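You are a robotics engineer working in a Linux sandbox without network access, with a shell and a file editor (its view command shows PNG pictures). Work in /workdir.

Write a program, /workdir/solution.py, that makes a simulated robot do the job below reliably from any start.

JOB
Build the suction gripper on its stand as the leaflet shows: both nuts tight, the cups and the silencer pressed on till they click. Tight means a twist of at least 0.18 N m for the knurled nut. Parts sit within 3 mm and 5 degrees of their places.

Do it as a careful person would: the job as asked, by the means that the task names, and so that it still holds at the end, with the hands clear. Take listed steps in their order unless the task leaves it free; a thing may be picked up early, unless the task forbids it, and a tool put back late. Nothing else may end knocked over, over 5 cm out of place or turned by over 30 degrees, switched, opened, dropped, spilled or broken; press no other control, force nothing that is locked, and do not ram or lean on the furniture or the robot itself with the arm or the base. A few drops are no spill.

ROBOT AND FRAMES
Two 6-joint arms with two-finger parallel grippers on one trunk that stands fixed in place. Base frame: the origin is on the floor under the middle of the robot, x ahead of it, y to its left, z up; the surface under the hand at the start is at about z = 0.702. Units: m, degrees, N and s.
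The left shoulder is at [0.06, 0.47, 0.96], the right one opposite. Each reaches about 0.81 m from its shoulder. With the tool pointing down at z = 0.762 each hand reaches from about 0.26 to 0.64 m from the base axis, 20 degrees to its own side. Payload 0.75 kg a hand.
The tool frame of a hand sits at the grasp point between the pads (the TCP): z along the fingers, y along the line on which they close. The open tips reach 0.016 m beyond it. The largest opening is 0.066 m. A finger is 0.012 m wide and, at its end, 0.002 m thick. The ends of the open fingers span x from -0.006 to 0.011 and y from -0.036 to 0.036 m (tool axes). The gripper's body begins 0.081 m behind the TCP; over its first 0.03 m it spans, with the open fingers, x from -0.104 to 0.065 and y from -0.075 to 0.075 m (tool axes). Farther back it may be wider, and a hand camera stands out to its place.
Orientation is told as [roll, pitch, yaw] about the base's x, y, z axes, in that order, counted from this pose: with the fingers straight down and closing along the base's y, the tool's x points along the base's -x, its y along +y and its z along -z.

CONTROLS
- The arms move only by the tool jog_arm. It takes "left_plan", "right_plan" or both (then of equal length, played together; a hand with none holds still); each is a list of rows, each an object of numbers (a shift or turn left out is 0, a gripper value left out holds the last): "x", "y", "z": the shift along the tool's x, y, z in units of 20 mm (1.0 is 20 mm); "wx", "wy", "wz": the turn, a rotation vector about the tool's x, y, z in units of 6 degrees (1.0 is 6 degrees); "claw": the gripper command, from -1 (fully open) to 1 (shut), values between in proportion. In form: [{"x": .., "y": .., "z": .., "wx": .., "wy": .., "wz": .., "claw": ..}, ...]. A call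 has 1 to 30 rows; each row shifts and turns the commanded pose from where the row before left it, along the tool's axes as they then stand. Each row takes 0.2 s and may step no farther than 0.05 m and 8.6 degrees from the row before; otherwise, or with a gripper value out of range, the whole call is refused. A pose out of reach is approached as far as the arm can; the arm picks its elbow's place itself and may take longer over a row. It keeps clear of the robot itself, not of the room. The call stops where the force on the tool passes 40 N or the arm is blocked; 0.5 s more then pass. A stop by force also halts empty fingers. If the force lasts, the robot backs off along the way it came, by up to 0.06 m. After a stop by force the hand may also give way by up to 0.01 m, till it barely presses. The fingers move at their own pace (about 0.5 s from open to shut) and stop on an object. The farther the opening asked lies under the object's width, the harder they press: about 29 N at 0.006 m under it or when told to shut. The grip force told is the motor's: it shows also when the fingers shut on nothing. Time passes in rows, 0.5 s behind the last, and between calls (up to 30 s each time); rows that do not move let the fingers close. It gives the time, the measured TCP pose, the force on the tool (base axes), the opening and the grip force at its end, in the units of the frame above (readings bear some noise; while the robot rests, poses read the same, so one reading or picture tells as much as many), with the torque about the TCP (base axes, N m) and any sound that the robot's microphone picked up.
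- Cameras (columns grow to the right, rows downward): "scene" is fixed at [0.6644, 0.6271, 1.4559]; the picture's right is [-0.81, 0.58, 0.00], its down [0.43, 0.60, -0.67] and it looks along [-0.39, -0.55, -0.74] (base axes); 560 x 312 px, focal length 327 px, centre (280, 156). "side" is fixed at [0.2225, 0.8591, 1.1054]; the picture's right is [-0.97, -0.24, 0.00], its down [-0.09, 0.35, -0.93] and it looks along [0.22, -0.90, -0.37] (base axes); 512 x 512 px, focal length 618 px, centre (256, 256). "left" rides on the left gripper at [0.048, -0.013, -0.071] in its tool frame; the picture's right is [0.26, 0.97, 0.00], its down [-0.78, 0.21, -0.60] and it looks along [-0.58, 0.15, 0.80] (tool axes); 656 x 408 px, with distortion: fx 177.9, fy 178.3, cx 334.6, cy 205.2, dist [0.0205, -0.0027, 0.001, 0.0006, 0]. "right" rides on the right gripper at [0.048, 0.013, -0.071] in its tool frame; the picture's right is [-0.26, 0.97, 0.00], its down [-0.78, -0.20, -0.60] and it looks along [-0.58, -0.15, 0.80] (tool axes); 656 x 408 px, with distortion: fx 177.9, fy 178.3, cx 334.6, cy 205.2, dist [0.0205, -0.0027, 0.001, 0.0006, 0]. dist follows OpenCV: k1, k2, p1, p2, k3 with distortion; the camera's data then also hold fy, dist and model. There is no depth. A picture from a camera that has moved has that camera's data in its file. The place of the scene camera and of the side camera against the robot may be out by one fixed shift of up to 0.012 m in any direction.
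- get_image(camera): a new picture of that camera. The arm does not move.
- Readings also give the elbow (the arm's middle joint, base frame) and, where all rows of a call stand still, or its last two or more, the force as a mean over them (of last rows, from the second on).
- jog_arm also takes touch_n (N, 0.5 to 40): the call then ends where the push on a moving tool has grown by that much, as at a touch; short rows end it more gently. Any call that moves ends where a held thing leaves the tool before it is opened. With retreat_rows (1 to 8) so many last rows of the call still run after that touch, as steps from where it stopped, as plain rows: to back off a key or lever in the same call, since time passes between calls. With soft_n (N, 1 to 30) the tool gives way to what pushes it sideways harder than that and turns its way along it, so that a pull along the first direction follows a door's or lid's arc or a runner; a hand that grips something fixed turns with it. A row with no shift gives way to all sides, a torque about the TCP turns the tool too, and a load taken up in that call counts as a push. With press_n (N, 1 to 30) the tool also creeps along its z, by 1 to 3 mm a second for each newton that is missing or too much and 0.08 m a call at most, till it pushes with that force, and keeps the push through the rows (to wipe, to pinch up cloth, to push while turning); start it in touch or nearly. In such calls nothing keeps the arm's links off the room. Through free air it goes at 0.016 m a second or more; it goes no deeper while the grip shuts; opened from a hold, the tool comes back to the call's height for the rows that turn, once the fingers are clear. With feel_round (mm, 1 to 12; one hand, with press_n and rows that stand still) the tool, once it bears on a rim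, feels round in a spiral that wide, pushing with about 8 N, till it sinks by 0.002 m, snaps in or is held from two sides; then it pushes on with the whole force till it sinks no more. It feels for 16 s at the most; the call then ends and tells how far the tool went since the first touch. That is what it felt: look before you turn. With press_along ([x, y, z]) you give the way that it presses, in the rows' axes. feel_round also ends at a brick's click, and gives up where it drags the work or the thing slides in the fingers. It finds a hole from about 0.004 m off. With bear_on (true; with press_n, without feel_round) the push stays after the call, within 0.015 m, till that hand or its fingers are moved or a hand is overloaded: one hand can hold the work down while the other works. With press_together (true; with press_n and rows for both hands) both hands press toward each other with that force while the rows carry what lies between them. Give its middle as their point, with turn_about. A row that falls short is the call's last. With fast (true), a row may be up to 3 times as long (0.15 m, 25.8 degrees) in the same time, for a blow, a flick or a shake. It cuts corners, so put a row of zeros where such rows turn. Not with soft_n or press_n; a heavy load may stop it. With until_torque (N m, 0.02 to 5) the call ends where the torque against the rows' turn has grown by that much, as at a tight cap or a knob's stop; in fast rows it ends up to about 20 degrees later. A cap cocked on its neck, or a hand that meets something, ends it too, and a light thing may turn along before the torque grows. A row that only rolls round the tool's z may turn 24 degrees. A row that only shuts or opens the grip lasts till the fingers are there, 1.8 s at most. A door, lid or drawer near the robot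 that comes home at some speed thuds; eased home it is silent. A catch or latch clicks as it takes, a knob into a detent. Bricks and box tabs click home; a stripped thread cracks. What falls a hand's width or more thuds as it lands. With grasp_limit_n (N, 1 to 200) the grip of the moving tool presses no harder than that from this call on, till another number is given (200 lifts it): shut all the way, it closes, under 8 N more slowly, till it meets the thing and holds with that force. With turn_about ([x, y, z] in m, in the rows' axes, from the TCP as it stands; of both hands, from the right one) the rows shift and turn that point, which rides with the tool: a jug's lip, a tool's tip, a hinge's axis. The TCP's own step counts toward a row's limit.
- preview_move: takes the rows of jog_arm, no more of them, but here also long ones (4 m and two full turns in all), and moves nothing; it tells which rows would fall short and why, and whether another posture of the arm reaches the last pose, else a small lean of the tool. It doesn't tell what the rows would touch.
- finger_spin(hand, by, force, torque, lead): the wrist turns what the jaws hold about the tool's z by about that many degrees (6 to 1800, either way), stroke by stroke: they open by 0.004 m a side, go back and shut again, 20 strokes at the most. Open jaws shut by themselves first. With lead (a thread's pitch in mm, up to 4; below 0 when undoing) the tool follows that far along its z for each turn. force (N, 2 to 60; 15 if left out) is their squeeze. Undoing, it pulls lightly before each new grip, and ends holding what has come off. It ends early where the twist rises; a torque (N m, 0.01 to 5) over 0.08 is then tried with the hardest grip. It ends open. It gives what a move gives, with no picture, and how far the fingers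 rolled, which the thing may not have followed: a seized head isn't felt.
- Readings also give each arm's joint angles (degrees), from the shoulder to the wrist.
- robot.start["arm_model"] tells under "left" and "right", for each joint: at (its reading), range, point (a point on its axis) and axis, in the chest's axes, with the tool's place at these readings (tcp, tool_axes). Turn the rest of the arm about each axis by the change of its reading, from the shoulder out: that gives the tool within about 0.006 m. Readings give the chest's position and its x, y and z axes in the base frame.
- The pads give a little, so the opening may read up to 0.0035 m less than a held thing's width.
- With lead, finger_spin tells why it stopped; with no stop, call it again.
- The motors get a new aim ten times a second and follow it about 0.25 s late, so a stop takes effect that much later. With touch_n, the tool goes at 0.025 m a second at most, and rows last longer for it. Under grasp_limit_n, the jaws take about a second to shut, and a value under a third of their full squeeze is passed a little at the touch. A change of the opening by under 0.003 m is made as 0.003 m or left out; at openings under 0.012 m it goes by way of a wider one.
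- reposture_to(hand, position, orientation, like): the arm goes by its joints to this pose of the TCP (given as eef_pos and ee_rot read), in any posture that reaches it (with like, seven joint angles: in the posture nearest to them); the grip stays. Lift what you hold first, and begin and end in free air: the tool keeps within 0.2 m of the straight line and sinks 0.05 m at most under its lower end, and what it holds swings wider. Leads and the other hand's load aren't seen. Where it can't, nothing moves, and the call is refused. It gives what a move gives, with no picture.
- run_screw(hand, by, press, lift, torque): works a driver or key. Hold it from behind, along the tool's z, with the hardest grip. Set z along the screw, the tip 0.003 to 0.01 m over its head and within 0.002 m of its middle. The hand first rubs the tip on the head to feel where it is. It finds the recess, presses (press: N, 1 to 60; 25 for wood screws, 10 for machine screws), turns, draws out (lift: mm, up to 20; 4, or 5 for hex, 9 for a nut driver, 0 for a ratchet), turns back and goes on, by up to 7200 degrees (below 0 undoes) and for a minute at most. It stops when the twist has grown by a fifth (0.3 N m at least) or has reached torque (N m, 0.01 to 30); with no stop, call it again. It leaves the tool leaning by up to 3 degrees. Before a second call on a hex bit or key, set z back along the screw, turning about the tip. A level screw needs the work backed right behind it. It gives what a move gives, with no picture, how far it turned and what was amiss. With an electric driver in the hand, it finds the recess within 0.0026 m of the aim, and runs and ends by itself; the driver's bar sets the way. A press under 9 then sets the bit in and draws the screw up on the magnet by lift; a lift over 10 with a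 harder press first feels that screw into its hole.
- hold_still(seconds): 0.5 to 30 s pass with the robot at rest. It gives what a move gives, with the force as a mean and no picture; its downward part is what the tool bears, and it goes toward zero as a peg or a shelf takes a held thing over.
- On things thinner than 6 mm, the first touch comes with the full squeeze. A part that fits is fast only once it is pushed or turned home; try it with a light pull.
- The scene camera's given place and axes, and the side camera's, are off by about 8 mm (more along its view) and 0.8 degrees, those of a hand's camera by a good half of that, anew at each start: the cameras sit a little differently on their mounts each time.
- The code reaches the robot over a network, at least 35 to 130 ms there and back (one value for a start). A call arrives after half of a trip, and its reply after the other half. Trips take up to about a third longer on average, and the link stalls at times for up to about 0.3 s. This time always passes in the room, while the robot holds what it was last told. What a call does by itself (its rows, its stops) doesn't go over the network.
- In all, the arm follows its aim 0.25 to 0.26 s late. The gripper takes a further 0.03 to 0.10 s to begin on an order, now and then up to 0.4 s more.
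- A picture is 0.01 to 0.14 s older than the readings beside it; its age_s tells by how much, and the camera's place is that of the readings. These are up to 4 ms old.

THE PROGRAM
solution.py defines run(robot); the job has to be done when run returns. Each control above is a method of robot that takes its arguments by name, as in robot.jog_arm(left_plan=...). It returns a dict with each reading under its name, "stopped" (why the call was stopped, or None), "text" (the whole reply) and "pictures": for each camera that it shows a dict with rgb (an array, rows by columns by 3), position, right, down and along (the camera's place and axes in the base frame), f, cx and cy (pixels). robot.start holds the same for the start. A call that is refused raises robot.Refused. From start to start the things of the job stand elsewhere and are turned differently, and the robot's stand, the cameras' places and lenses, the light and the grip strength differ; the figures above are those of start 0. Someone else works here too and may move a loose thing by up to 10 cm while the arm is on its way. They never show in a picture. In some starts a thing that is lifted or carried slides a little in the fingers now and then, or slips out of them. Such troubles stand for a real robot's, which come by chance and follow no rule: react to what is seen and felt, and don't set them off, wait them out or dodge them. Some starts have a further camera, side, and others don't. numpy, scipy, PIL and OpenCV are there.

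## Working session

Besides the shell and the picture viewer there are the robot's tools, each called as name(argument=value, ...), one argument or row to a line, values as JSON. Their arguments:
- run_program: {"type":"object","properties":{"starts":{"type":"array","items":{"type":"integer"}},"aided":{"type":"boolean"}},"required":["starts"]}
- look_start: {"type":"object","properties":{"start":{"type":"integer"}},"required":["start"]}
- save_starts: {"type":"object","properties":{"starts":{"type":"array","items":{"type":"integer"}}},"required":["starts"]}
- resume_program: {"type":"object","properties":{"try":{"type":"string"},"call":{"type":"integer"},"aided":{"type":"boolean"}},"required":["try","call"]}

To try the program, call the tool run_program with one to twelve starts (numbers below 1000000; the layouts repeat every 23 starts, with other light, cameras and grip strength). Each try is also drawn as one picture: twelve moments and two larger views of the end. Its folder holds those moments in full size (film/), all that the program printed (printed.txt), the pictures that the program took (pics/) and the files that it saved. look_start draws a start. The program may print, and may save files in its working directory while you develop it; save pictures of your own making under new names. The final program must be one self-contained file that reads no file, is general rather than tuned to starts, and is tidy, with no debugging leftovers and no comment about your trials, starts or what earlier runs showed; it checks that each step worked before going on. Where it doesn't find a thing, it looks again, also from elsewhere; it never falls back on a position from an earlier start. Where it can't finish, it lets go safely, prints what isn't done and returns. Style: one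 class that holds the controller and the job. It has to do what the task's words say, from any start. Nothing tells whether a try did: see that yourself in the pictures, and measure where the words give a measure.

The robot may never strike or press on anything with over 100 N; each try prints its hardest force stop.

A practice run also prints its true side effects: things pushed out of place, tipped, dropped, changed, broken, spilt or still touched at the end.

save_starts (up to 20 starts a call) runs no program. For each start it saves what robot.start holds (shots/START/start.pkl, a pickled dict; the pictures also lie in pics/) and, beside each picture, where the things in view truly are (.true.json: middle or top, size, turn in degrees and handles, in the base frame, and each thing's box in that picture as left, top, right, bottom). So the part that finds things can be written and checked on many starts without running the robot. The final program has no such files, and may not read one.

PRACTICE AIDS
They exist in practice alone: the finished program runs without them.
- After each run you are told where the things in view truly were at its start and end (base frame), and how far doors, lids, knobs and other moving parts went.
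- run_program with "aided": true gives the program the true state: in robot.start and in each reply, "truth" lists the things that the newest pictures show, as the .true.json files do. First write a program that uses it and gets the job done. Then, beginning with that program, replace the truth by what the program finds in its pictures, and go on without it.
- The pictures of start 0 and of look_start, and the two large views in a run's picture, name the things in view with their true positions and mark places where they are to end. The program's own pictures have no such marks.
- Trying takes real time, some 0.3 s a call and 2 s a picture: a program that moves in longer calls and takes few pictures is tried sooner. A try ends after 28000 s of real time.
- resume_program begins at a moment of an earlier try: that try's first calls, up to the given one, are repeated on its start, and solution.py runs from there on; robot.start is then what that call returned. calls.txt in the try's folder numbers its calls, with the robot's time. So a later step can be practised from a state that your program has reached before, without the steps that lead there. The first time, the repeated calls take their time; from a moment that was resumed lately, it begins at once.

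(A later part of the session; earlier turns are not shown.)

run_program(
  starts=[70,74,78,79,81,82,84,85,86,87,88,89],
)

```text
start 70: the program ran to its end; ended at 2335 s after 1521 calls; force stops 0; side effects: none; picture: runs/024_start70/film.png
truly, at the start (base frame, m): gripper manifold middle [0.435, 0.234, 0.729], turned 3.0 degrees; keeper plate middle [0.49, -0.172, 0.72], turned 0.0 degrees; suction stem middle [0.357, 0.415, 0.745], turned -93.0 degrees; suction stem middle [0.354, 0.367, 0.745], turned -93.0 degrees; suction stem middle [0.407, 0.412, 0.745], turned -93.0 degrees; suction stem middle [0.404, 0.364, 0.745], turned -93.0 degrees; suction stem middle [0.456, 0.41, 0.745], turned -93.0 degrees; suction stem middle [0.454, 0.362, 0.745], turned -93.0 degrees; spacer middle [0.506, 0.408, 0.733], turned -93.0 degrees; spacer middle [0.504, 0.36, 0.733], turned -93.0 degrees; green suction cup middle [0.482, -0.025, 0.723], turned -170.0 degrees; green suction cup middle [0.409, -0.213, 0.713], turned 65.0 degrees; red suction cup middle [0.355, -0.356, 0.716], turned 45.0 degrees; red suction cup middle [0.55, -0.003, 0.728], turned 13.0 degrees; orange suction cup middle [0.313, -0.098, 0.712], turned -143.0 degrees; orange suction cup middle [0.497, -0.135, 0.712], turned 80.0 degrees
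truly, at the end (base frame, m): gripper manifold middle [0.505, 0.05, 0.759], turned -91.0 degrees; keeper plate middle [0.504, 0.07, 0.772], turned 89.0 degrees; suction stem middle [0.488, 0.07, 0.773], turned 12.0 degrees; suction stem middle [0.487, 0.02, 0.773], turned 15.0 degrees; suction stem middle [0.522, 0.069, 0.773], turned -46.0 degrees; suction stem middle [0.522, 0.019, 0.773], turned -16.0 degrees; suction stem middle [0.522, 0.12, 0.773], turned -16.0 degrees; suction stem middle [0.488, 0.12, 0.773], turned -10.0 degrees; spacer middle [0.506, 0.16, 0.761], turned -77.0 degrees; spacer middle [0.504, -0.02, 0.761], turned -163.0 degrees; green suction cup middle [0.522, 0.12, 0.816], turned 74.0 degrees; green suction cup middle [0.488, 0.12, 0.816], turned 68.0 degrees; red suction cup middle [0.488, 0.07, 0.816], turned 86.0 degrees; red suction cup middle [0.522, 0.069, 0.816], turned 58.0 degrees; orange suction cup middle [0.522, 0.019, 0.816], turned -153.0 degrees; orange suction cup middle [0.487, 0.02, 0.816], turned 32.0 degrees
left [] t 2335
calls 1521 real 4081 cpu 163

start 74: the program ran to its end; ended at 2115 s after 1417 calls; force stops 0; side effects: none; picture: runs/024_start74/film.png
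truly, at the start (base frame, m): gripper manifold middle [0.536, 0.433, 0.729], turned 1.0 degrees; keeper plate middle [0.483, -0.303, 0.72], turned -1.0 degrees; suction stem middle [0.489, 0.258, 0.745], turned -87.0 degrees; suction stem middle [0.492, 0.21, 0.745], turned -87.0 degrees; suction stem middle [0.539, 0.261, 0.745], turned -87.0 degrees; suction stem middle [0.542, 0.213, 0.745], turned -87.0 degrees; suction stem middle [0.589, 0.264, 0.745], turned -87.0 degrees; suction stem middle [0.592, 0.216, 0.745], turned -87.0 degrees; spacer middle [0.639, 0.267, 0.733], turned -87.0 degrees; spacer middle [0.642, 0.219, 0.733], turned -87.0 degrees; green suction cup middle [0.384, -0.161, 0.713], turned -66.0 degrees; green suction cup middle [0.391, -0.132, 0.713], turned 48.0 degrees; red suction cup middle [0.383, -0.414, 0.718], turned -82.0 degrees; red suction cup middle [0.493, -0.152, 0.718], turned -24.0 degrees; orange suction cup middle [0.487, -0.098, 0.712], turned -102.0 degrees; orange suction cup middle [0.583, -0.103, 0.722], turned -48.0 degrees
truly, at the end (base frame, m): gripper manifold middle [0.555, -0.05, 0.759], turned -91.0 degrees; keeper plate middle [0.555, -0.03, 0.772], turned 89.0 degrees; suction stem middle [0.572, -0.03, 0.773], turned -45.0 degrees; suction stem middle [0.572, 0.02, 0.773], turned -136.0 degrees; suction stem middle [0.571, -0.08, 0.773], turned -133.0 degrees; suction stem middle [0.538, 0.02, 0.773], turned -45.0 degrees; suction stem middle [0.538, -0.03, 0.773], turned -46.0 degrees; suction stem middle [0.537, -0.08, 0.773], turned -136.0 degrees; spacer middle [0.554, -0.12, 0.761], turned 173.0 degrees; spacer middle [0.556, 0.06, 0.761], turned -112.0 degrees; green suction cup middle [0.538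, 0.02, 0.816], turned -178.0 degrees; green suction cup middle [0.572, 0.02, 0.816], turned -156.0 degrees; red suction cup middle [0.572, -0.03, 0.816], turned 34.0 degrees; red suction cup middle [0.538, -0.03, 0.816], turned 2.0 degrees; orange suction cup middle [0.537, -0.08, 0.816], turned -108.0 degrees; orange suction cup middle [0.571, -0.08, 0.816], turned -112.0 degrees
left [] t 2115
calls 1417 real 3829 cpu 130

start 78: the program ran to its end; ended at 3596 s after 2221 calls; force stops 0; side effects: sg cup1 on the floor; picture: runs/024_start78/film.png
truly, at the start (base frame, m): gripper manifold middle [0.282, 0.158, 0.729], turned 96.0 degrees; keeper plate middle [0.386, -0.174, 0.72], turned 0.0 degrees; suction stem middle [0.266, 0.398, 0.745], turned -90.0 degrees; suction stem middle [0.266, 0.35, 0.745], turned -90.0 degrees; suction stem middle [0.316, 0.397, 0.745], turned -90.0 degrees; suction stem middle [0.316, 0.349, 0.745], turned -90.0 degrees; suction stem middle [0.366, 0.397, 0.745], turned -90.0 degrees; suction stem middle [0.366, 0.349, 0.745], turned -90.0 degrees; spacer middle [0.416, 0.397, 0.733], turned -90.0 degrees; spacer middle [0.416, 0.349, 0.733], turned -90.0 degrees; green suction cup middle [0.253, -0.255, 0.713], turned -89.0 degrees; green suction cup middle [0.335, -0.038, 0.713], turned 165.0 degrees; red suction cup middle [0.453, -0.108, 0.718], turned 16.0 degrees; red suction cup middle [0.365, -0.327, 0.734], turned -89.0 degrees; orange suction cup middle [0.392, -0.214, 0.712], turned -105.0 degrees; orange suction cup middle [0.415, -0.326, 0.734], turned -89.0 degrees
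truly, at the end (base frame, m): gripper manifold middle [0.405, 0.05, 0.759], turned -91.0 degrees; keeper plate middle [0.405, 0.069, 0.772], turned -91.0 degrees; suction stem middle [0.388, 0.02, 0.773], turned 26.0 degrees; suction stem middle [0.388, 0.07, 0.773], turned 65.0 degrees; suction stem middle [0.388, 0.12, 0.773], turned -174.0 degrees; suction stem middle [0.421, 0.019, 0.773], turned 135.0 degrees; suction stem middle [0.422, 0.069, 0.773], turned 151.0 degrees; suction stem middle [0.422, 0.12, 0.773], turned 89.0 degrees; spacer middle [0.406, 0.16, 0.761], turned -45.0 degrees; spacer middle [0.404, -0.02, 0.761], turned 92.0 degrees; green suction cup middle [0.422, 0.12, 0.816], turned 79.0 degrees; green suction cup middle [0.384, 0.032, 0.021], turned 118.0 degrees; red suction cup middle [0.453, -0.108, 0.718], turned 16.0 degrees; red suction cup middle [0.422, 0.069, 0.816], turned 15.0 degrees; orange suction cup middle [0.391, -0.214, 0.712], turned -102.0 degrees; orange suction cup middle [0.421, 0.019, 0.816], turned 62.0 degrees
left [15, 16, 17, 18] t 3596
calls 2221 real 5112 cpu 260

start 79: the program ran to its end; ended at 578 s after 317 calls; force stops 0; side effects: none; picture: runs/024_start79/film.png
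truly, at the start (base frame, m): gripper manifold middle [0.401, 0.123, 0.729], turned 19.0 degrees; keeper plate middle [0.462, -0.333, 0.72], turned -3.0 degrees; suction stem middle [0.327, 0.295, 0.745], turned -86.0 degrees; suction stem middle [0.331, 0.247, 0.745], turned -86.0 degrees; suction stem middle [0.377, 0.299, 0.745], turned -86.0 degrees; suction stem middle [0.381, 0.251, 0.745], turned -86.0 degrees; suction stem middle [0.427, 0.303, 0.745], turned -86.0 degrees; suction stem middle [0.431, 0.255, 0.745], turned -86.0 degrees; spacer middle [0.477, 0.307, 0.733], turned -86.0 degrees; spacer middle [0.48, 0.259, 0.733], turned -86.0 degrees; green suction cup middle [0.252, -0.274, 0.713], turned 163.0 degrees; green suction cup middle [0.304, -0.454, 0.72], turned -180.0 degrees; red suction cup middle [0.469, -0.148, 0.728], turned -92.0 degrees; red suction cup middle [0.268, -0.358, 0.718], turned 33.0 degrees; orange suction cup middle [0.266, -0.189, 0.712], turned 165.0 degrees; orange suction cup middle [0.427, -0.164, 0.722], turned -19.0 degrees
truly, at the end (base frame, m): gripper manifold middle [0.261, 0.004, 0.738], turned -87.0 degrees; keeper plate middle [0.462, -0.333, 0.72], turned -3.0 degrees; suction stem middle [0.327, 0.295, 0.745], turned -86.0 degrees; suction stem middle [0.331, 0.247, 0.745], turned -86.0 degrees; suction stem middle [0.377, 0.299, 0.745], turned -86.0 degrees; suction stem middle [0.381, 0.251, 0.745], turned -86.0 degrees; suction stem middle [0.427, 0.303, 0.745], turned -86.0 degrees; suction stem middle [0.431, 0.255, 0.745], turned -86.0 degrees; spacer middle [0.477, 0.307, 0.733], turned -86.0 degrees; spacer middle [0.48, 0.259, 0.733], turned -86.0 degrees; green suction cup middle [0.252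, -0.274, 0.713], turned 163.0 degrees; green suction cup middle [0.304, -0.454, 0.72], turned -180.0 degrees; red suction cup middle [0.326, -0.239, 0.718], turned 10.0 degrees; red suction cup middle [0.268, -0.358, 0.718], turned 33.0 degrees; orange suction cup middle [0.308, -0.298, 0.712], turned 64.0 degrees; orange suction cup middle [0.292, 0.011, 0.713], turned -2.0 degrees
left [0, 1, 2, 3, 4, 5, 6, 7, 8, 9, 10, 11, 12, 13, 14, 15, 16, 17, 18] t 578
calls 317 real 1056 cpu 139

start 81: the program ran to its end; ended at 1629 s after 1070 calls; force stops 0; side effects: none; picture: runs/024_start81/film.png
truly, at the start (base frame, m): gripper manifold middle [0.333, 0.105, 0.729], turned 110.0 degrees; keeper plate middle [0.44, -0.272, 0.72], turned 0.0 degrees; suction stem middle [0.299, 0.324, 0.745], turned -84.0 degrees; suction stem middle [0.304, 0.276, 0.745], turned -84.0 degrees; suction stem middle [0.349, 0.329, 0.745], turned -84.0 degrees; suction stem middle [0.354, 0.281, 0.745], turned -84.0 degrees; suction stem middle [0.399, 0.334, 0.745], turned -84.0 degrees; suction stem middle [0.404, 0.286, 0.745], turned -84.0 degrees; spacer middle [0.449, 0.339, 0.733], turned -84.0 degrees; spacer middle [0.453, 0.291, 0.733], turned -84.0 degrees; green suction cup middle [0.325, -0.185, 0.713], turned -108.0 degrees; green suction cup middle [0.287, -0.329, 0.713], turned -133.0 degrees; red suction cup middle [0.547, -0.137, 0.723], turned 168.0 degrees; red suction cup middle [0.271, -0.393, 0.718], turned 19.0 degrees; orange suction cup middle [0.412, -0.422, 0.728], turned -165.0 degrees; orange suction cup middle [0.479, -0.235, 0.712], turned -77.0 degrees
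truly, at the end (base frame, m): gripper manifold middle [0.455, -0.05, 0.759], turned -91.0 degrees; keeper plate middle [0.455, -0.03, 0.772], turned 89.0 degrees; suction stem middle [0.438, -0.03, 0.773], turned 34.0 degrees; suction stem middle [0.437, -0.08, 0.773], turned -15.0 degrees; suction stem middle [0.472, -0.08, 0.773], turned -16.0 degrees; suction stem middle [0.438, 0.02, 0.773], turned 166.0 degrees; suction stem middle [0.472, -0.03, 0.773], turned 131.0 degrees; suction stem middle [0.472, 0.02, 0.773], turned 154.0 degrees; spacer middle [0.456, 0.06, 0.761], turned 117.0 degrees; spacer middle [0.454, -0.12, 0.761], turned 14.0 degrees; green suction cup middle [0.438, 0.02, 0.816], turned -177.0 degrees; green suction cup middle [0.472, 0.02, 0.816], turned -172.0 degrees; red suction cup middle [0.547, -0.137, 0.723], turned 168.0 degrees; red suction cup middle [0.472, -0.03, 0.816], turned 151.0 degrees; orange suction cup middle [0.472, -0.08, 0.816], turned -99.0 degrees; orange suction cup middle [0.478, -0.224, 0.712], turned -79.0 degrees
left [16, 17, 18] t 1629
calls 1070 real 3103 cpu 139

start 82: the program ran to its end; ended at 1870 s after 1164 calls; force stops 0; side effects: none; picture: runs/024_start82/film.png
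truly, at the start (base frame, m): gripper manifold middle [0.322, 0.089, 0.729], turned 72.0 degrees; keeper plate middle [0.433, -0.263, 0.72], turned 6.0 degrees; suction stem middle [0.328, 0.353, 0.745], turned -95.0 degrees; suction stem middle [0.324, 0.305, 0.745], turned -95.0 degrees; suction stem middle [0.378, 0.348, 0.745], turned -95.0 degrees; suction stem middle [0.373, 0.3, 0.745], turned -95.0 degrees; suction stem middle [0.428, 0.343, 0.745], turned -95.0 degrees; suction stem middle [0.423, 0.295, 0.745], turned -95.0 degrees; spacer middle [0.477, 0.338, 0.733], turned -95.0 degrees; spacer middle [0.473, 0.291, 0.733], turned -95.0 degrees; green suction cup middle [0.329, -0.078, 0.713], turned 127.0 degrees; green suction cup middle [0.278, -0.202, 0.713], turned -173.0 degrees; red suction cup middle [0.256, -0.172, 0.718], turned -112.0 degrees; red suction cup middle [0.281, -0.317, 0.718], turned -40.0 degrees; orange suction cup middle [0.385, -0.118, 0.712], turned 98.0 degrees; orange suction cup middle [0.264, -0.428, 0.712], turned 134.0 degrees
truly, at the end (base frame, m): gripper manifold middle [0.455, -0.05, 0.759], turned -90.0 degrees; keeper plate middle [0.455, -0.03, 0.772], turned 90.0 degrees; suction stem middle [0.438, -0.08, 0.773], turned -45.0 degrees; suction stem middle [0.438, -0.03, 0.773], turned 138.0 degrees; suction stem middle [0.472, -0.081, 0.773], turned -15.0 degrees; suction stem middle [0.438, 0.019, 0.773], turned 15.0 degrees; suction stem middle [0.471, 0.02, 0.773], turned -15.0 degrees; suction stem middle [0.472, -0.03, 0.773], turned -70.0 degrees; spacer middle [0.455, -0.12, 0.761], turned 51.0 degrees; spacer middle [0.454, 0.06, 0.761], turned -88.0 degrees; green suction cup middle [0.438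, 0.019, 0.816], turned 92.0 degrees; green suction cup middle [0.471, 0.02, 0.816], turned -154.0 degrees; red suction cup middle [0.438, -0.03, 0.816], turned 84.0 degrees; red suction cup middle [0.472, -0.03, 0.816], turned 94.0 degrees; orange suction cup middle [0.438, -0.08, 0.816], turned 27.0 degrees; orange suction cup middle [0.472, -0.081, 0.816], turned -101.0 degrees
left [] t 1870
calls 1164 real 3383 cpu 135

start 84: the program ran to its end; ended at 2315 s after 1447 calls; force stops 0; side effects: none; picture: runs/024_start84/film.png
truly, at the start (base frame, m): gripper manifold middle [0.344, 0.107, 0.729], turned 97.0 degrees; keeper plate middle [0.418, -0.171, 0.72], turned 3.0 degrees; suction stem middle [0.331, 0.382, 0.745], turned -93.0 degrees; suction stem middle [0.329, 0.334, 0.745], turned -93.0 degrees; suction stem middle [0.381, 0.379, 0.745], turned -93.0 degrees; suction stem middle [0.379, 0.331, 0.745], turned -93.0 degrees; suction stem middle [0.431, 0.377, 0.745], turned -93.0 degrees; suction stem middle [0.429, 0.329, 0.745], turned -93.0 degrees; spacer middle [0.481, 0.375, 0.733], turned -93.0 degrees; spacer middle [0.479, 0.327, 0.733], turned -93.0 degrees; green suction cup middle [0.343, -0.053, 0.713], turned 93.0 degrees; green suction cup middle [0.416, -0.397, 0.713], turned -119.0 degrees; red suction cup middle [0.263, -0.001, 0.718], turned 108.0 degrees; red suction cup middle [0.26, -0.11, 0.718], turned 98.0 degrees; orange suction cup middle [0.273, -0.183, 0.712], turned 150.0 degrees; orange suction cup middle [0.417, -0.109, 0.712], turned -87.0 degrees
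truly, at the end (base frame, m): gripper manifold middle [0.455, 0.05, 0.759], turned -90.0 degrees; keeper plate middle [0.455, 0.07, 0.772], turned 90.0 degrees; suction stem middle [0.438, 0.07, 0.773], turned 137.0 degrees; suction stem middle [0.438, 0.12, 0.773], turned -148.0 degrees; suction stem middle [0.472, 0.02, 0.773], turned -23.0 degrees; suction stem middle [0.438, 0.019, 0.773], turned 75.0 degrees; suction stem middle [0.472, 0.12, 0.773], turned -45.0 degrees; suction stem middle [0.472, 0.07, 0.773], turned -15.0 degrees; spacer middle [0.456, -0.02, 0.761], turned -22.0 degrees; green suction cup middle [0.438, 0.12, 0.816], turned -142.0 degrees; green suction cup middle [0.472, 0.12, 0.816], turned -136.0 degrees; red suction cup middle [0.438, 0.07, 0.816], turned -67.0 degrees; red suction cup middle [0.472, 0.07, 0.816], turned -32.0 degrees; orange suction cup middle [0.438, 0.019, 0.816], turned -150.0 degrees; orange suction cup middle [0.473, 0.02, 0.816], turned -44.0 degrees; knurled nut middle [0.455, 0.16, 0.783], turned 175.0 degrees
left [] t 2315
calls 1447 real 3906 cpu 148

start 85: the program ran to its end; ended at 2060 s after 1291 calls; force stops 0; side effects: none; picture: runs/024_start85/film.png
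truly, at the start (base frame, m): gripper manifold middle [0.47, 0.203, 0.729], turned 1.0 degrees; keeper plate middle [0.49, -0.222, 0.72], turned 0.0 degrees; suction stem middle [0.416, 0.352, 0.745], turned -93.0 degrees; suction stem middle [0.414, 0.304, 0.745], turned -93.0 degrees; suction stem middle [0.466, 0.349, 0.745], turned -93.0 degrees; suction stem middle [0.463, 0.301, 0.745], turned -93.0 degrees; suction stem middle [0.516, 0.346, 0.745], turned -93.0 degrees; suction stem middle [0.513, 0.298, 0.745], turned -93.0 degrees; spacer middle [0.566, 0.343, 0.733], turned -93.0 degrees; spacer middle [0.563, 0.295, 0.733], turned -93.0 degrees; green suction cup middle [0.333, -0.331, 0.713], turned -176.0 degrees; green suction cup middle [0.5, -0.076, 0.723], turned 50.0 degrees; red suction cup middle [0.308, -0.112, 0.718], turned -107.0 degrees; red suction cup middle [0.45, -0.14, 0.718], turned -116.0 degrees; orange suction cup middle [0.585, -0.057, 0.718], turned 3.0 degrees; orange suction cup middle [0.365, -0.096, 0.712], turned -111.0 degrees
truly, at the end (base frame, m): gripper manifold middle [0.505, 0.0, 0.759], turned -90.0 degrees; keeper plate middle [0.505, 0.02, 0.772], turned 90.0 degrees; suction stem middle [0.522, 0.07, 0.773], turned -29.0 degrees; suction stem middle [0.522, 0.02, 0.773], turned -179.0 degrees; suction stem middle [0.522, -0.03, 0.773], turned -48.0 degrees; suction stem middle [0.488, 0.07, 0.773], turned -41.0 degrees; suction stem middle [0.489, -0.031, 0.773], turned -72.0 degrees; suction stem middle [0.488, 0.02, 0.773], turned -44.0 degrees; spacer middle [0.505, 0.11, 0.761], turned -129.0 degrees; spacer middle [0.506, -0.07, 0.761], turned -131.0 degrees; green suction cup middle [0.488, 0.07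, 0.816], turned 44.0 degrees; green suction cup middle [0.522, 0.07, 0.816], turned -122.0 degrees; red suction cup middle [0.522, 0.02, 0.816], turned 171.0 degrees; red suction cup middle [0.488, 0.02, 0.816], turned -176.0 degrees; orange suction cup middle [0.522, -0.03, 0.816], turned 20.0 degrees; orange suction cup middle [0.489, -0.031, 0.816], turned -64.0 degrees
left [] t 2060
calls 1291 real 3681 cpu 128

start 86: the program ran to its end; ended at 1951 s after 1328 calls; force stops 0; side effects: none; picture: runs/024_start86/film.png
truly, at the start (base frame, m): gripper manifold middle [0.438, 0.297, 0.729], turned -8.0 degrees; keeper plate middle [0.508, -0.127, 0.72], turned 0.0 degrees; suction stem middle [0.357, 0.453, 0.745], turned -94.0 degrees; suction stem middle [0.354, 0.405, 0.745], turned -94.0 degrees; suction stem middle [0.407, 0.45, 0.745], turned -94.0 degrees; suction stem middle [0.404, 0.402, 0.745], turned -94.0 degrees; suction stem middle [0.457, 0.446, 0.745], turned -94.0 degrees; suction stem middle [0.454, 0.399, 0.745], turned -94.0 degrees; spacer middle [0.507, 0.443, 0.733], turned -94.0 degrees; spacer middle [0.504, 0.395, 0.733], turned -94.0 degrees; green suction cup middle [0.387, 0.056, 0.713], turned 114.0 degrees; green suction cup middle [0.356, -0.24, 0.713], turned -158.0 degrees; red suction cup middle [0.305, -0.143, 0.718], turned -125.0 degrees; red suction cup middle [0.483, -0.047, 0.718], turned -130.0 degrees; orange suction cup middle [0.515, -0.208, 0.734], turned -90.0 degrees; orange suction cup middle [0.427, -0.221, 0.728], turned -173.0 degrees
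truly, at the end (base frame, m): gripper manifold middle [0.505, 0.1, 0.759], turned -90.0 degrees; keeper plate middle [0.505, 0.119, 0.772], turned 90.0 degrees; suction stem middle [0.488, 0.07, 0.773], turned 148.0 degrees; suction stem middle [0.488, 0.12, 0.773], turned 11.0 degrees; suction stem middle [0.488, 0.17, 0.773], turned 31.0 degrees; suction stem middle [0.522, 0.07, 0.773], turned -42.0 degrees; suction stem middle [0.522, 0.12, 0.773], turned 153.0 degrees; suction stem middle [0.522, 0.17, 0.773], turned 14.0 degrees; spacer middle [0.505, 0.03, 0.761], turned -145.0 degrees; spacer middle [0.505, 0.21, 0.761], turned 125.0 degrees; green suction cup middle [0.522, 0.17, 0.816], turned -178.0 degrees; green suction cup middle [0.488, 0.17, 0.816], turned 72.0 degrees; red suction cup middle [0.522, 0.12, 0.816], turned -114.0 degrees; red suction cup middle [0.488, 0.12, 0.816], turned -165.0 degrees; orange suction cup middle [0.522, 0.07, 0.816], turned -62.0 degrees; orange suction cup middle [0.488, 0.07, 0.816], turned -96.0 degrees
left [] t 1951
calls 1328 real 3730 cpu 123

start 87: the program ran to its end; ended at 1885 s after 1238 calls; force stops 0; side effects: none; picture: runs/024_start87/film.png
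truly, at the start (base frame, m): gripper manifold middle [0.37, 0.09, 0.729], turned -177.0 degrees; keeper plate middle [0.431, -0.331, 0.72], turned 2.0 degrees; suction stem middle [0.349, 0.228, 0.745], turned -76.0 degrees; suction stem middle [0.36, 0.182, 0.745], turned -76.0 degrees; suction stem middle [0.397, 0.24, 0.745], turned -76.0 degrees; suction stem middle [0.409, 0.194, 0.745], turned -76.0 degrees; suction stem middle [0.446, 0.252, 0.745], turned -76.0 degrees; suction stem middle [0.457, 0.206, 0.745], turned -76.0 degrees; spacer middle [0.495, 0.264, 0.733], turned -76.0 degrees; spacer middle [0.506, 0.217, 0.733], turned -76.0 degrees; green suction cup middle [0.419, -0.281, 0.713], turned -143.0 degrees; green suction cup middle [0.275, -0.213, 0.713], turned 62.0 degrees; red suction cup middle [0.387, -0.103, 0.718], turned -92.0 degrees; red suction cup middle [0.257, -0.34, 0.718], turned -153.0 degrees; orange suction cup middle [0.349, -0.205, 0.712], turned -114.0 degrees; orange suction cup middle [0.245, -0.206, 0.712], turned 173.0 degrees
truly, at the end (base frame, m): gripper manifold middle [0.455, -0.1, 0.759], turned -89.0 degrees; keeper plate middle [0.456, -0.08, 0.772], turned -89.0 degrees; suction stem middle [0.438, -0.03, 0.773], turned -165.0 degrees; suction stem middle [0.472, -0.029, 0.773], turned -164.0 degrees; suction stem middle [0.438, -0.08, 0.773], turned 166.0 degrees; suction stem middle [0.473, -0.13, 0.773], turned -76.0 degrees; suction stem middle [0.472, -0.08, 0.773], turned -15.0 degrees; suction stem middle [0.439, -0.13, 0.773], turned -134.0 degrees; spacer middle [0.456, -0.17, 0.761], turned 17.0 degrees; spacer middle [0.454, 0.01, 0.761], turned -166.0 degrees; green suction cup middle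 [0.438, -0.03, 0.816], turned -69.0 degrees; green suction cup middle [0.472, -0.029, 0.816], turned -179.0 degrees; red suction cup middle [0.472, -0.08, 0.816], turned -45.0 degrees; red suction cup middle [0.438, -0.08, 0.816], turned 28.0 degrees; orange suction cup middle [0.473, -0.13, 0.816], turned -97.0 degrees; orange suction cup middle [0.439, -0.13, 0.816], turned -172.0 degrees
left [] t 1885
calls 1238 real 3387 cpu 135

start 88: the program ran to its end; ended at 2406 s after 1495 calls; force stops 0; side effects: none; picture: runs/024_start88/film.png
truly, at the start (base frame, m): gripper manifold middle [0.388, 0.268, 0.729], turned 6.0 degrees; keeper plate middle [0.435, -0.176, 0.72], turned 0.0 degrees; suction stem middle [0.289, 0.416, 0.745], turned -84.0 degrees; suction stem middle [0.294, 0.369, 0.745], turned -84.0 degrees; suction stem middle [0.339, 0.421, 0.745], turned -84.0 degrees; suction stem middle [0.344, 0.373, 0.745], turned -84.0 degrees; suction stem middle [0.389, 0.426, 0.745], turned -84.0 degrees; suction stem middle [0.393, 0.378, 0.745], turned -84.0 degrees; spacer middle [0.439, 0.431, 0.733], turned -84.0 degrees; spacer middle [0.443, 0.383, 0.733], turned -84.0 degrees; green suction cup middle [0.427, -0.119, 0.713], turned -88.0 degrees; green suction cup middle [0.472, -0.09, 0.717], turned -128.0 degrees; red suction cup middle [0.501, -0.275, 0.734], turned 161.0 degrees; red suction cup middle [0.316, -0.011, 0.718], turned 126.0 degrees; orange suction cup middle [0.336, 0.05, 0.712], turned -114.0 degrees; orange suction cup middle [0.365, -0.03, 0.712], turned 131.0 degrees
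truly, at the end (base frame, m): gripper manifold middle [0.455, 0.05, 0.759], turned -89.0 degrees; keeper plate middle [0.455, 0.071, 0.772], turned 90.0 degrees; suction stem middle [0.439, 0.02, 0.773], turned 169.0 degrees; suction stem middle [0.438, 0.07, 0.773], turned 176.0 degrees; suction stem middle [0.472, 0.021, 0.773], turned -14.0 degrees; suction stem middle [0.437, 0.12, 0.773], turned 65.0 degrees; suction stem middle [0.472, 0.071, 0.773], turned 110.0 degrees; suction stem middle [0.472, 0.121, 0.773], turned 115.0 degrees; spacer middle [0.454, 0.16, 0.761], turned -15.0 degrees; spacer middle [0.456, -0.02, 0.761], turned 129.0 degrees; green suction cup middle [0.437, 0.12, 0.816], turned -163.0 degrees; green suction cup middle [0.472, 0.121, 0.816], turned -75.0 degrees; red suction cup middle [0.438, 0.07, 0.816], turned 108.0 degrees; red suction cup middle [0.472, 0.071, 0.816], turned 175.0 degrees; orange suction cup middle [0.473, 0.021, 0.816], turned -173.0 degrees; orange suction cup middle [0.439, 0.02, 0.816], turned -127.0 degrees
left [] t 2406
calls 1495 real 4018 cpu 191

start 89: the program ran to its end; ended at 3639 s after 2050 calls; force stops 0; side effects: none; picture: runs/024_start89/film.png
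truly, at the start (base frame, m): gripper manifold middle [0.438, 0.188, 0.729], turned -180.0 degrees; keeper plate middle [0.492, -0.225, 0.72], turned -2.0 degrees; suction stem middle [0.385, 0.326, 0.745], turned -92.0 degrees; suction stem middle [0.383, 0.278, 0.745], turned -92.0 degrees; suction stem middle [0.435, 0.324, 0.745], turned -92.0 degrees; suction stem middle [0.433, 0.276, 0.745], turned -92.0 degrees; suction stem middle [0.485, 0.321, 0.745], turned -92.0 degrees; suction stem middle [0.483, 0.274, 0.745], turned -92.0 degrees; spacer middle [0.535, 0.319, 0.733], turned -92.0 degrees; spacer middle [0.533, 0.271, 0.733], turned -92.0 degrees; green suction cup middle [0.338, -0.027, 0.713], turned -66.0 degrees; green suction cup middle [0.441, -0.359, 0.729], turned 121.0 degrees; red suction cup middle [0.318, -0.263, 0.718], turned 0.0 degrees; red suction cup middle [0.521, -0.27, 0.718], turned -86.0 degrees; orange suction cup middle [0.336, -0.188, 0.712], turned -106.0 degrees; orange suction cup middle [0.307, -0.356, 0.712], turned 150.0 degrees
truly, at the end (base frame, m): gripper manifold middle [0.505, 0.0, 0.759], turned -91.0 degrees; keeper plate middle [0.505, 0.02, 0.772], turned 89.0 degrees; suction stem middle [0.522, 0.02, 0.773], turned 178.0 degrees; suction stem middle [0.523, 0.07, 0.773], turned 147.0 degrees; suction stem middle [0.489, 0.07, 0.773], turned 163.0 degrees; suction stem middle [0.521, -0.031, 0.773], turned -164.0 degrees; suction stem middle [0.487, -0.03, 0.773], turned 164.0 degrees; suction stem middle [0.488, 0.02, 0.773], turned 177.0 degrees; spacer middle [0.504, -0.07, 0.761], turned 52.0 degrees; green suction cup middle [0.338, -0.027, 0.713], turned -66.0 degrees; green suction cup middle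 [0.441, -0.359, 0.729], turned 121.0 degrees; red suction cup middle [0.318, -0.263, 0.718], turned 0.0 degrees; red suction cup middle [0.521, -0.27, 0.718], turned -85.0 degrees; orange suction cup middle [0.336, -0.188, 0.712], turned -106.0 degrees; orange suction cup middle [0.307, -0.356, 0.712], turned 150.0 degrees; knurled nut middle [0.504, -0.07, 0.783], turned -40.0 degrees
 raise Overtime()
                                   ^^^^^^^^^^^^^^^^
<run_path>.Overtime

calls 2050 real 5400 cpu 429
```

```bash
cd /workdir; cat lg.sh; echo ---- 79; W=190 ./lg.sh 024_start79 '== seat 0' | grep -av 'hint\|closer\|manifold [01B]\|stand\|keeper [01B]\|^ #' | head -70
```

```text
#!/bin/bash
# lg.sh RUN [from-pattern] : condensed log
sed -n "/${2:-== seat}/,\$p" /workdir/runs/$1/log.txt | sed 's/np.float64//g; s/  */ /g; s/\[ /[/g; s/ \]/]/g' | cut -c1-${W:-190}
---- 79
== seat 0 manifold call 89 t 183 cpu 64
 route red [473.98 -149.38 729.03] 5.5 right skew 0 toll 0.0 beta 10 h 17 (array([330.08, -240. , 702.]), array([0., 0., 1.]))
 red 0.99/86 q0.89 [-0.3 -0.3 0. -0.2 -0.4 0.]
 red 0.99/84 q0.85 [-0.2 -0.2 0.2 -0.3 0.1 -0.]
 shut red miss [0.21 -0.75 0.59 -0.03 -0.49 0.17] w 24.1 4.0
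 red 0.99/87 q0.77 [-0.6 -1.2 0.9 -0.2 -0.9 -0.1]
 route red held 4.8 right skew 0 toll 0.0 beta 9 h 17 (array([330.01, -240. , 702.]), array([0., 0., 1.]))
 red 0.97/85 q0.76 [0.1 -0. 0.1 0.3 0.3 0.4]
 red 0.98/85 q0.74 [0. 0. -0. -0.1 -0.3 0.3]
 put red [-0.89 0.52 0.06 -0.08 0.11 0.13]
 red 1.00/85 q1.01 [-0.4 0.4 0.3 -0.3 -0.6 0.]
 route orange [432.16 -165.01 723.37] 8.9 right skew 0 toll 0.0 beta -80 h 17 (array([289.96, 35.98, 710.81]), array([-0. , -1. , 0.05]))
 orange 0.97/129 q0.70 [-1.6 -0.3 1.1 -4.5 2.5 -0.9]
 orange 0.94/129 q0.69 [0.1 0.1 0.1 0.2 -0.1 -0.1]
 shut orange miss [-0.25 -0.04 -0.54 -0.16 -0.15 -0.02] w 16.8 3.4
 orange 0.86/95 q0.70 [0.2 -0.1 -2.9 5.5 -3.1 1.7]
 route orange held 7.8 right skew 0 toll 0.0 beta -45 h 17 (array([290.05, 35.98, 710.81]), array([-0. , -1. , 0.05]))
 orange 0.89/92 q0.81 [-0. -0. 0.4 -2.5 0.2 -0.2]
 orange 0.93/98 q0.72 [-0. -0.1 0.3 -0.1 0.1 -0.]
 put orange [2.65 -1.32 0.31 -0.06 -0.32 -0.25]
 orange 0.97/136 q0.93 [-0.8 -0.5 -1.1 0.9 -0. -0.4]
 route manifold [407.3 122.61 729.1] 6.9 left skew 0 toll 0.0 beta 0 h 13 (array([290.11, 40. , 701.5]), array([0., 0., 1.]))
 shut manifold miss [-0.36 0.01 1.14 0.11 0.05 0.13] w 55.9 22.0
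 route manifold held 5.9 left skew 0 toll 0.0 beta -0 h 14 (array([290. , 40. , 701.5]), array([0., 0., 1.]))
 put manifold [14.72 0.17 11.6 -0.78 -1.23 0.33]
 route manifold [295.58 24.24 744.54] 1.9 right skew 0 toll 0.0 beta -15 h 13 seat
 shut manifold miss [-0.13 0.76 0.04 -0.11 -0.14 -0.12] w 55.9 21.8
 SETBACK the part in the hand is not seen as it should be [] 
 seek manifold stage 0 [292.05 18.91 732.]
 GONE orange [291.73 18.2 710.89]
 plate manifold q -0.02 m -8 blue 0.81 [267.55 83.22 698.69]
 plate manifold q -0.05 m -24 blue 0.74 [264.05 83.43 698.35]
 plate manifold q -0.04 m -27 blue 0.80 [272.03 54.92 702.98]
 fallen q 0.42 m 249 s 0.76 [266.41 3.96 738.04] [-0.45 -0.01 0.89]
 seek manifold stage 1 [292.05 18.91 732.]
 plate manifold q -0.06 m -34 blue 0.80 [267.73 83.38 698.39]
 plate manifold q -0.05 m -28 blue 0.66 [263.37 83.48 698.2]
 plate manifold q -0.04 m -40 blue 0.75 [271.66 55.56 703.47]
 fallen q 0.39 m 376 s 0.72 [266.35 3.66 737.94] [-0.46 -0.01 0.89]
 seek manifold stage 2 [292.05 18.91 732.]
 plate manifold q -0.03 m -35 blue 0.77 [270.27 78.26 702.]
 plate manifold q -0.08 m -58 blue 0.70 [267.54 83.48 699.03]
 plate manifold q -0.04 m -40 blue 0.75 [271.64 55.17 703.89]
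 fallen q 0.49 m 495 s 0.81 [266.45 3.99 738.07] [-0.45 -0.02 0.89]
 SETBACK a part (manifold) was not found [] 
 seek manifold stage 0 [292.05 18.91 732.]
 fallen q 0.50 m 378 s 0.84 [266.06 4.39 739.37] [-0.46 -0.02 0.89]
 seek manifold stage 1 [292.05 18.91 732.]
 fallen q 0.58 m 617 s 0.88 [266. 4.26 739.49] [-0.45 -0.02 0.89]
 route!! manifold [266. 4.26 739.49] inf left skew 0 toll 0.0 beta -45 h 13 seat
 seek orange stage 0 [270.23 -188.76 711.21]
 found orange [269.79 -188.69 712.01] axis [0.45 0.89 0.05] q 0.84
 found orange [296.96 11.64 711.71] axis [0. -1. -0.03] q 0.65
 route!! orange [296.96 11.64 711.71] inf left skew 0 toll 0.0 beta -180 h 17 seat
 SETBACK no grasp was found [] 
 route!! manifold [266.79 4.62 738.28] inf left skew 0 toll 0.0 beta -45 h 13 seat
 route!! orange [296.96 11.64 711.71] inf left skew 0 toll 0.0 beta -180 h 17 seat
 route orange [269.79 -188.69 712.01] 10.3 right skew 0 toll 0.0 beta 80 h 17 (array([296.05, -292.01, 710.81]), array([0.86, -0.5 , 0.05]))
 orange 1.00/110 q0.99 [0.4 1. -2.5 -2. 1. 0.]
 orange 1.00/111 q0.95 [0.3 0. 0. -0. 0. -0.1]
 HELD BACK [-0.42 -0.22 -1.29 -0.16 -0.3 0.41] [-2.3, -2.2, 14.0]
 shut orange miss [0.14 -0.33 1.29 0.4 0.1 -0.34] w 17.1 3.4
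 orange 0.79/53 q0.78 [0.2 -1.3 2.5 -3.7 2. 2.6]
 route orange held 7.9 right skew 0 toll 0.0 beta 45 h 19 (array([296.01, -292.01, 710.81]), array([0.86, -0.5 , 0.05]))
 orange 0.82/55 q0.84 [-0.1 0.1 0.4 0.1 0.2 0.4]
 orange 0.84/56 q0.80 [0. -0. 0. -0.1 -0.1 0.1]
 put orange [0.64 1.69 0.68 0.7 0.06 -0.28]
 orange 1.00/114 q0.99 [0.9 -0.9 -2.6 0.4 0.6 -0.7]
 route!! manifold [266.78 4.66 738.34] inf left skew 0 toll 0.0 beta -45 h 13 seat
 route!! orange [296.96 11.64 711.71] inf left skew 0 toll 0.0 beta -180 h 17 seat
```

```bash
cd /workdir && echo ---- 81; grep -a 'found\|GONE' runs/024_start81/log.txt | head -24 | grep -a 'red\|orange\|green' | cut -c1-120; W=190 ./lg.sh 024_start81 '== seat 16' | grep -av 'hint\|closer\|manifold [01B]\|stand\|keeper [01B]\|^ #' | head -20; echo ---- 89; grep -a '== seat\|SETBACK' runs/024_start89/log.txt | cut -c1-110 | tail -42
```

```text
---- 81
  found red [ 278.73 -389.57  718.  ] axis [-0.01 -0.01  1.  ] q 0.68
  found red [ 549.12 -129.23  724.1 ] axis [ 0.48  0.   -0.88] q 0.84
  found orange [ 418.62 -416.27  727.34] axis [0.96 0.29 0.03] q 0.73
  found orange [ 483.18 -228.09  711.71] axis [0.98 0.19 0.02] q 0.63
  found green [ 326.88 -180.27  713.84] axis [ 1.   -0.07  0.05] q 0.68
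  found green [ 292.94 -325.82  714.02] axis [0.27 0.96 0.04] q 0.65
  found red [ 548.78 -129.83  723.99] axis [ 0.48  0.   -0.88] q 0.79
  found green [ 292.58 -326.39  713.04] axis [0.27 0.96 0.04] q 0.69
== seat 16 red call 1015 t 1561 cpu 122
 route!! red [548.78 -129.83 723.99] inf left skew 0 toll 0.0 beta -180 h 17 seat
 SETBACK no grasp was found [] 
 route!! red [548.78 -129.83 723.99] inf left skew 0 toll 0.0 beta -180 h 17 seat
 SETBACK no grasp was found [] 
 route!! red [548.78 -129.83 723.99] inf left skew 0 toll 0.0 beta -180 h 17 seat
 SETBACK no grasp was found [] 
 route!! red [548.78 -129.83 723.99] inf left skew 0 toll 0.0 beta -180 h 17 seat
 SETBACK no grasp was found [] 
 route!! red [548.78 -129.83 723.99] inf left skew 0 toll 0.0 beta -180 h 17 seat
 SETBACK no grasp was found [] 
 route!! red [548.78 -129.83 723.99] inf left skew 0 toll 0.0 beta -180 h 17 seat
 SETBACK no grasp was found [] 
 route!! red [548.78 -129.83 723.99] inf left skew 0 toll 0.0 beta -180 h 17 seat
 SETBACK no grasp was found [] 
 route!! red [548.78 -129.83 723.99] inf left skew 0 toll 0.0 beta -180 h 17 seat
 SETBACK no grasp was found [] 
 route!! red [548.78 -129.83 723.99] inf left skew 0 toll 0.0 beta -180 h 17 seat
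 SETBACK no grasp was found [] 
 route!! red [548.78 -129.83 723.99] inf left skew 0 toll 0.0 beta -180 h 17 seat
---- 89
== seat 0 manifold  call 91  t 188  cpu 80
== seat 1 stem  call 172  t 305  cpu 83
== seat 2 stem  call 200  t 341  cpu 84
== seat 3 stem  call 229  t 376  cpu 85
== seat 4 stem  call 265  t 418  cpu 86
== seat 5 stem  call 293  t 450  cpu 86
== seat 6 stem  call 321  t 483  cpu 88
== seat 7 spacer  call 348  t 516  cpu 88
== seat 8 spacer  call 378  t 550  cpu 89
== seat 9 keeper  call 431  t 621  cpu 92
== seat 10 nut  call 475  t 674  cpu 93
== seat 11 nut  call 622  t 968  cpu 96
  SETBACK a part has moved in the fingers [] 
  SETBACK a part does not sit at its place [] 
  SETBACK a part (nut) was not found [] 
  SETBACK a part (nut) was not found [] 
  SETBACK a part (nut) was not found [] 
  SETBACK a part (nut) was not found [] 
  SETBACK a part (nut) was not found [] 
  SETBACK a part (nut) was not found [] 
  SETBACK a nut spins without taking its thread [] 
== seat 12 green  call 2048  t 3636  cpu 429
```

```bash
cd /workdir && echo ---- 78; grep -a '== seat\|SETBACK\|Stopped' runs/024_start78/log.txt | cut -c1-110 | head -60
```

```text
---- 78
== seat 0 manifold  call 126  t 282  cpu 87
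== seat 1 stem  call 157  t 333  cpu 88
== seat 2 stem  call 185  t 369  cpu 89
== seat 3 stem  call 210  t 401  cpu 90
== seat 4 stem  call 237  t 430  cpu 91
  SETBACK a part has moved in the fingers [] 
== seat 5 stem  call 268  t 464  cpu 92
== seat 6 stem  call 295  t 497  cpu 93
== seat 7 spacer  call 326  t 535  cpu 94
== seat 8 spacer  call 352  t 566  cpu 95
== seat 9 keeper  call 388  t 612  cpu 96
== seat 10 nut  call 428  t 659  cpu 97
  SETBACK a part slipped out of the fingers ['stopped in row 6 (left hand): the held thing left the tool; the 
  SETBACK a part is not where it was [] 
  SETBACK a part is not where it was [] 
== seat 11 nut  call 672  t 1153  cpu 127
== seat 12 green  call 820  t 1480  cpu 149
  SETBACK a part slipped out of the fingers ['heard: thud, thud, thud', 'stopped in row 8 (right hand): the he
== seat 13 red  call 903  t 1614  cpu 161
== seat 14 orange  call 938  t 1670  cpu 162
== seat 15 green  call 972  t 1711  cpu 163
  SETBACK a part is not where it was [] 
  SETBACK a part (green) was not found [] 
  SETBACK a part (green) was not found [] 
  SETBACK a part (green) was not found [] 
  SETBACK a part (green) was not found [] 
  SETBACK a part (green) was not found [] 
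  SETBACK a part (green) was not found [] 
  SETBACK a part (green) was not found [] 
  SETBACK a part (green) was not found [] 
  SETBACK a part (green) was not found [] 
  SETBACK a part (green) was not found [] 
  SETBACK a part (green) was not found [] 
  SETBACK a part (green) was not found [] 
  SETBACK a part (green) was not found [] 
  SETBACK a part (green) was not found [] 
  SETBACK a part (green) was not found [] 
  SETBACK a part (green) was not found [] 
  SETBACK a part (green) was not found [] 
Stopped: too many tries (a part (green) was not found). Not done: green, red, orange, silencer
```

```bash
cd /workdir && echo ---- 78; W=230 ./lg.sh 024_start78 '== seat 12' | grep -av 'hint\|closer\|manifold [01B]\|stand\|keeper [01B]' | head -30; echo ...; W=170 ./lg.sh 024_start78 '== seat 15' | grep -av 'manifold [01B]\|stand\|keeper [01B]\|^ #' | head -8; grep -a 'found green' runs/024_start78/log.txt | cut -c1-100
```

```text
---- 78
== seat 12 green call 820 t 1480 cpu 149
 seek green stage 0 [337.24 -42.14 714.34]
 #822 right [345.05 -48.69 772.96]
 #824 right [345.05 -40.32 778.64]
 SHORT path 2
 #826 right [336.08 -64.48 770.77]
 found green [338.98 -41.72 714.92] axis [-0.21 -0.98 0.04] q 0.73
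 route green [338.98 -41.72 714.92] 8.6 right skew 0 toll 0.0 beta 50 h 17 seat
 #829 right [327.54 -80.36 755.58]
 green 0.97/136 q0.96 [-0.3 0. -0.1 0.4 -0.1 -0.2]
 #831 right [333.5 -67.72 742.96]
 green 1.00/137 q0.92 [0.1 0. -0.2 -1.1 0.2 0.1]
 shut green miss [-0.74 0.24 -0. 0.03 -0.23 -0.09] w 19.1 5.1
 #838 right [337.32 -51.61 772.56]
 green 1.00/75 q1.01 [0. 0.5 -0.2 1.1 -0.3 -0.1]
 route green held 2.1 right skew 0 toll 0.0 beta 38 h 17 seat
 SHORT path 0
 SETBACK a part slipped out of the fingers ['heard: thud, thud, thud', 'stopped in row 8 (right hand): the held thing left the tool; the commanded pose is now the measured one'] 
 seek green stage 0 [253.9 -258.13 713.3]
 #844 right [278.34 -241.87 770.73]
 #846 right [270.08 -264.69 768.97]
 #848 right [267.67 -286.02 764.96]
 found green [254.22 -258.58 713.17] axis [-0.92 0.39 0.05] q 0.78
 found green [254.12 -258.76 712.97] axis [-0.92 0.39 0.05] q 0.62
 route green [254.12 -258.76 712.97] 10.9 right skew 0 toll 0.0 beta -110 h 17 (array([279.17, 24.02, 712.31]), array([0. , 1. , 0.05]))
 #851 right [280.75 -267.02 764.44]
 green 1.00/37 q1.02 [0.4 0.3 0.3 -0.5 -1.2 -0.1]
 #853 right [268.14 -265.12 746.09]
 green 1.00/35 q1.04 [0. 0.4 0.7 0.2 0.3 0.3]
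 shut green miss [-0.04 0.22 -0.43 -0.17 -0. -0.32] w 19.2 3.5
...
== seat 15 green call 972 t 1711 cpu 163
 route green [254.22 -258.58 713.17] 10.2 right skew 0 toll 0.0 beta -100 h 17 (array([412.86, -167.99, 712.31]), array([-0.86, 0.5 , 0.05]))
 green BAD 0.14/16 q-1.61 [-0.5 0.5 -1.5 1. 2.6 -3.8]
 SETBACK a part is not where it was [] 
 seek green stage 0 [254.22 -258.58 713.17]
 green hint [254.22 -258.58 713.17] 3 True q -0.19 m -62 s 0.10 [255.59 -259.02 716.48] tilt 12
 seek green stage 1 [254.22 -258.58 713.17]
 SHORT path 2
  found green [337.24 -42.14 714.34] axis [-0.2  -0.98  0.03] q 0.72
  found green [ 253.9  -258.13  713.3 ] axis [-0.92  0.39  0.04] q 0.80
  found green [338.98 -41.72 714.92] axis [-0.21 -0.98  0.04] q 0.73
  found green [ 254.22 -258.58  713.17] axis [-0.92  0.39  0.05] q 0.78
  found green [ 254.12 -258.76  712.97] axis [-0.92  0.39  0.05] q 0.62
  found green [281.14  39.94 714.8 ] axis [0.01 1.   0.03] q 0.86
```

```bash
cd /workdir && echo ---- 89; W=170 ./lg.sh 024_start89 '== seat 11' | grep -av 'manifold [01B]\|stand\|keeper [01B]' | awk '/seek nut stage 1/{exit} {print}' | tail -48;  W=150 ./lg.sh 024_start89 '== seat 11' | grep -a 'found nut\|route\|THREAD\|SETBACK\|window' | tail -16
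```

```text
---- 89
 CHECK nut q 0.67 [0.17 0.11 -6.05 -0.86 -0.66 0.04]
 #712 right [505.7 -106.02 839.38]
 CHECK nut q 0.65 [0.03 0.35 -5.79 0.32 -0.34 -0.01]
 SETBACK a part does not sit at its place [] 
 seek nut stage 0 [502.97 -73.39 762.]
 #717 right [501.18 -107.07 813.68]
 #719 right [514.11 -104.44 809.74]
 #721 right [493.12 -76.32 826.83]
 nut hint [554. -180. 752.] 1 False q 0.17 m 16 s 0.48 [554.4 -178.28 746.66] tilt 50
 nut hint [334. -56. 740.] 3 False q 0.20 m 35 s 0.47 [347.14 -67.73 740.55] tilt 30
 #723 right [346.67 -68.6 797.89]
 #725 right [354.66 -57.63 802.38]
 #727 right [332.01 -52.18 799.5]
 closer q -0.14 m -54 s 0.29 [343.79 -54.65 748.3] tilt 75
 nut hint [306. -32. 719.] 2 False q 0.13 m 12 s 0.45 [304.93 -33.68 715.19] tilt 37
 nut hint [554. -196. 729.] 1 False q 0.21 m 15 s 0.44 [556.62 -191.97 727.51] tilt 51
 #729 right [557.06 -199.41 786.55]
 #731 right [547.8 -193.8 786.05]
 #733 right [561.87 -211.88 785.34]
 closer q -0.05 m -13 s 0.37 [573.43 -202.68 736.97] tilt 95
 nut hint [322. -48. 729.] 2 False q 0.24 m 29 s 0.51 [325.04 -50.96 715.63] tilt 28
 #735 right [325.67 -52.07 780.88]
 #737 right [339.03 -46.49 772.92]
 #739 right [325.54 -45.12 777.21]
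 closer q 0.00 m 0 s 0.45 [328.14 -46.37 712.56] tilt 78
 nut hint [330. -128. 752.] 1 False q 0.13 m 19 s 0.44 [329. -127.94 748.82] tilt 96
 nut hint [346. -68. 740.] 3 False q 0.25 m 47 s 0.46 [348.08 -75.99 741.52] tilt 31
 #741 right [351.16 -70.67 802.73]
 #743 right [350.03 -60.12 803.04]
 #745 right [365.91 -85.94 800.9]
 closer q -0.13 m -42 s 0.34 [351.05 -69.6 748.6] tilt 101
 nut hint [362. -84. 752.] 3 False q 0.01 m 2 s 0.37 [369.52 -89.19 745.05] tilt 34
 nut hint [554. -212. 719.] 1 False q 0.20 m 15 s 0.48 [557.24 -215.61 722.67] tilt 135
 #747 right [546.48 -206.31 781.84]
 #749 right [551.43 -208.93 783.82]
 #751 right [536.75 -219.8 781.6]
 closer q -0.02 m -6 s 0.40 [560.19 -211.64 736.71] tilt 74
 nut hint [310. -136. 740.] 1 False q 0.41 m 31 s 0.62 [318.54 -133.99 733.69] tilt 40
 #753 right [332.08 -137.39 795.8]
 #755 right [323.51 -135.9 792.88]
 #757 right [336.07 -123.57 790.91]
 closer q -0.07 m -20 s 0.23 [322.44 -118.55 734.34] tilt 80
 nut hint [314. -120. 740.] 1 False q 0.46 m 36 s 0.65 [318.51 -106.1 733.88] tilt 40
 #759 right [321.28 -102.28 795.58]
 #761 right [326.06 -98.48 794.25]
 #763 right [315.32 -101.52 795.58]
 closer q -0.06 m -22 s 0.24 [305.79 -104.77 738.44] tilt 61
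 nut hint [502.97 -73.39 793.17] 3 True q 0.30 m 82 s 0.73 [505.46 -71.08 789.14] tilt 3
 SETBACK a part (nut) was not found [] 
 SETBACK a part (nut) was not found [] 
 found nut [503.71 -72.14 785.37] axis [0.01 0.01 1.] q 0.65
 window right 150.00000000000003 2.0 0.0
 SETBACK a nut spins without taking its thread [] 
 found nut [503.85 -71.77 785.42] axis [0.02 0.02 1.] q 0.74
 route nut [503.85 -71.77 785.42] 19.6 right skew 0 toll 0.0 beta -130 h 6 (array([377.56, -313.94, 714.8]), array([-0.5 , -0.87, 0.]))
 route nut held 16.5 right skew 0 toll 0.0 beta 143 h 6 (array([374.05, -327. , 714.8]), array([0., 1., 0.]))
 found nut [375.85 -320.57 714.61] axis [-0.02 1. 0.01] q 0.49
 route nut [375.85 -320.57 714.61] 13.6 right skew 0 toll 0.0 beta -45 h 8 seat
 route nut held 15.1 right skew 0 toll 0.0 beta -37 h 5 (array([374.07, -93. , 714.8]), array([-0., -1., 0.]))
 found nut [367.51 -99.67 714.78] axis [-0.05 1. -0.02] q 0.47
 route nut [367.51 -99.67 714.78] 10.0 right skew 0 toll 0.0 beta -40 h 8 seat
 route nut held 7.5 right skew 0 toll 0.0 beta -34 h 10 seat
 THREAD True [0.43 0.45 4.52 0.97 0.84 0.52] [-10.5, -7.1, 1.9]
 window right 150.00000000000003 2.0 0.0
```

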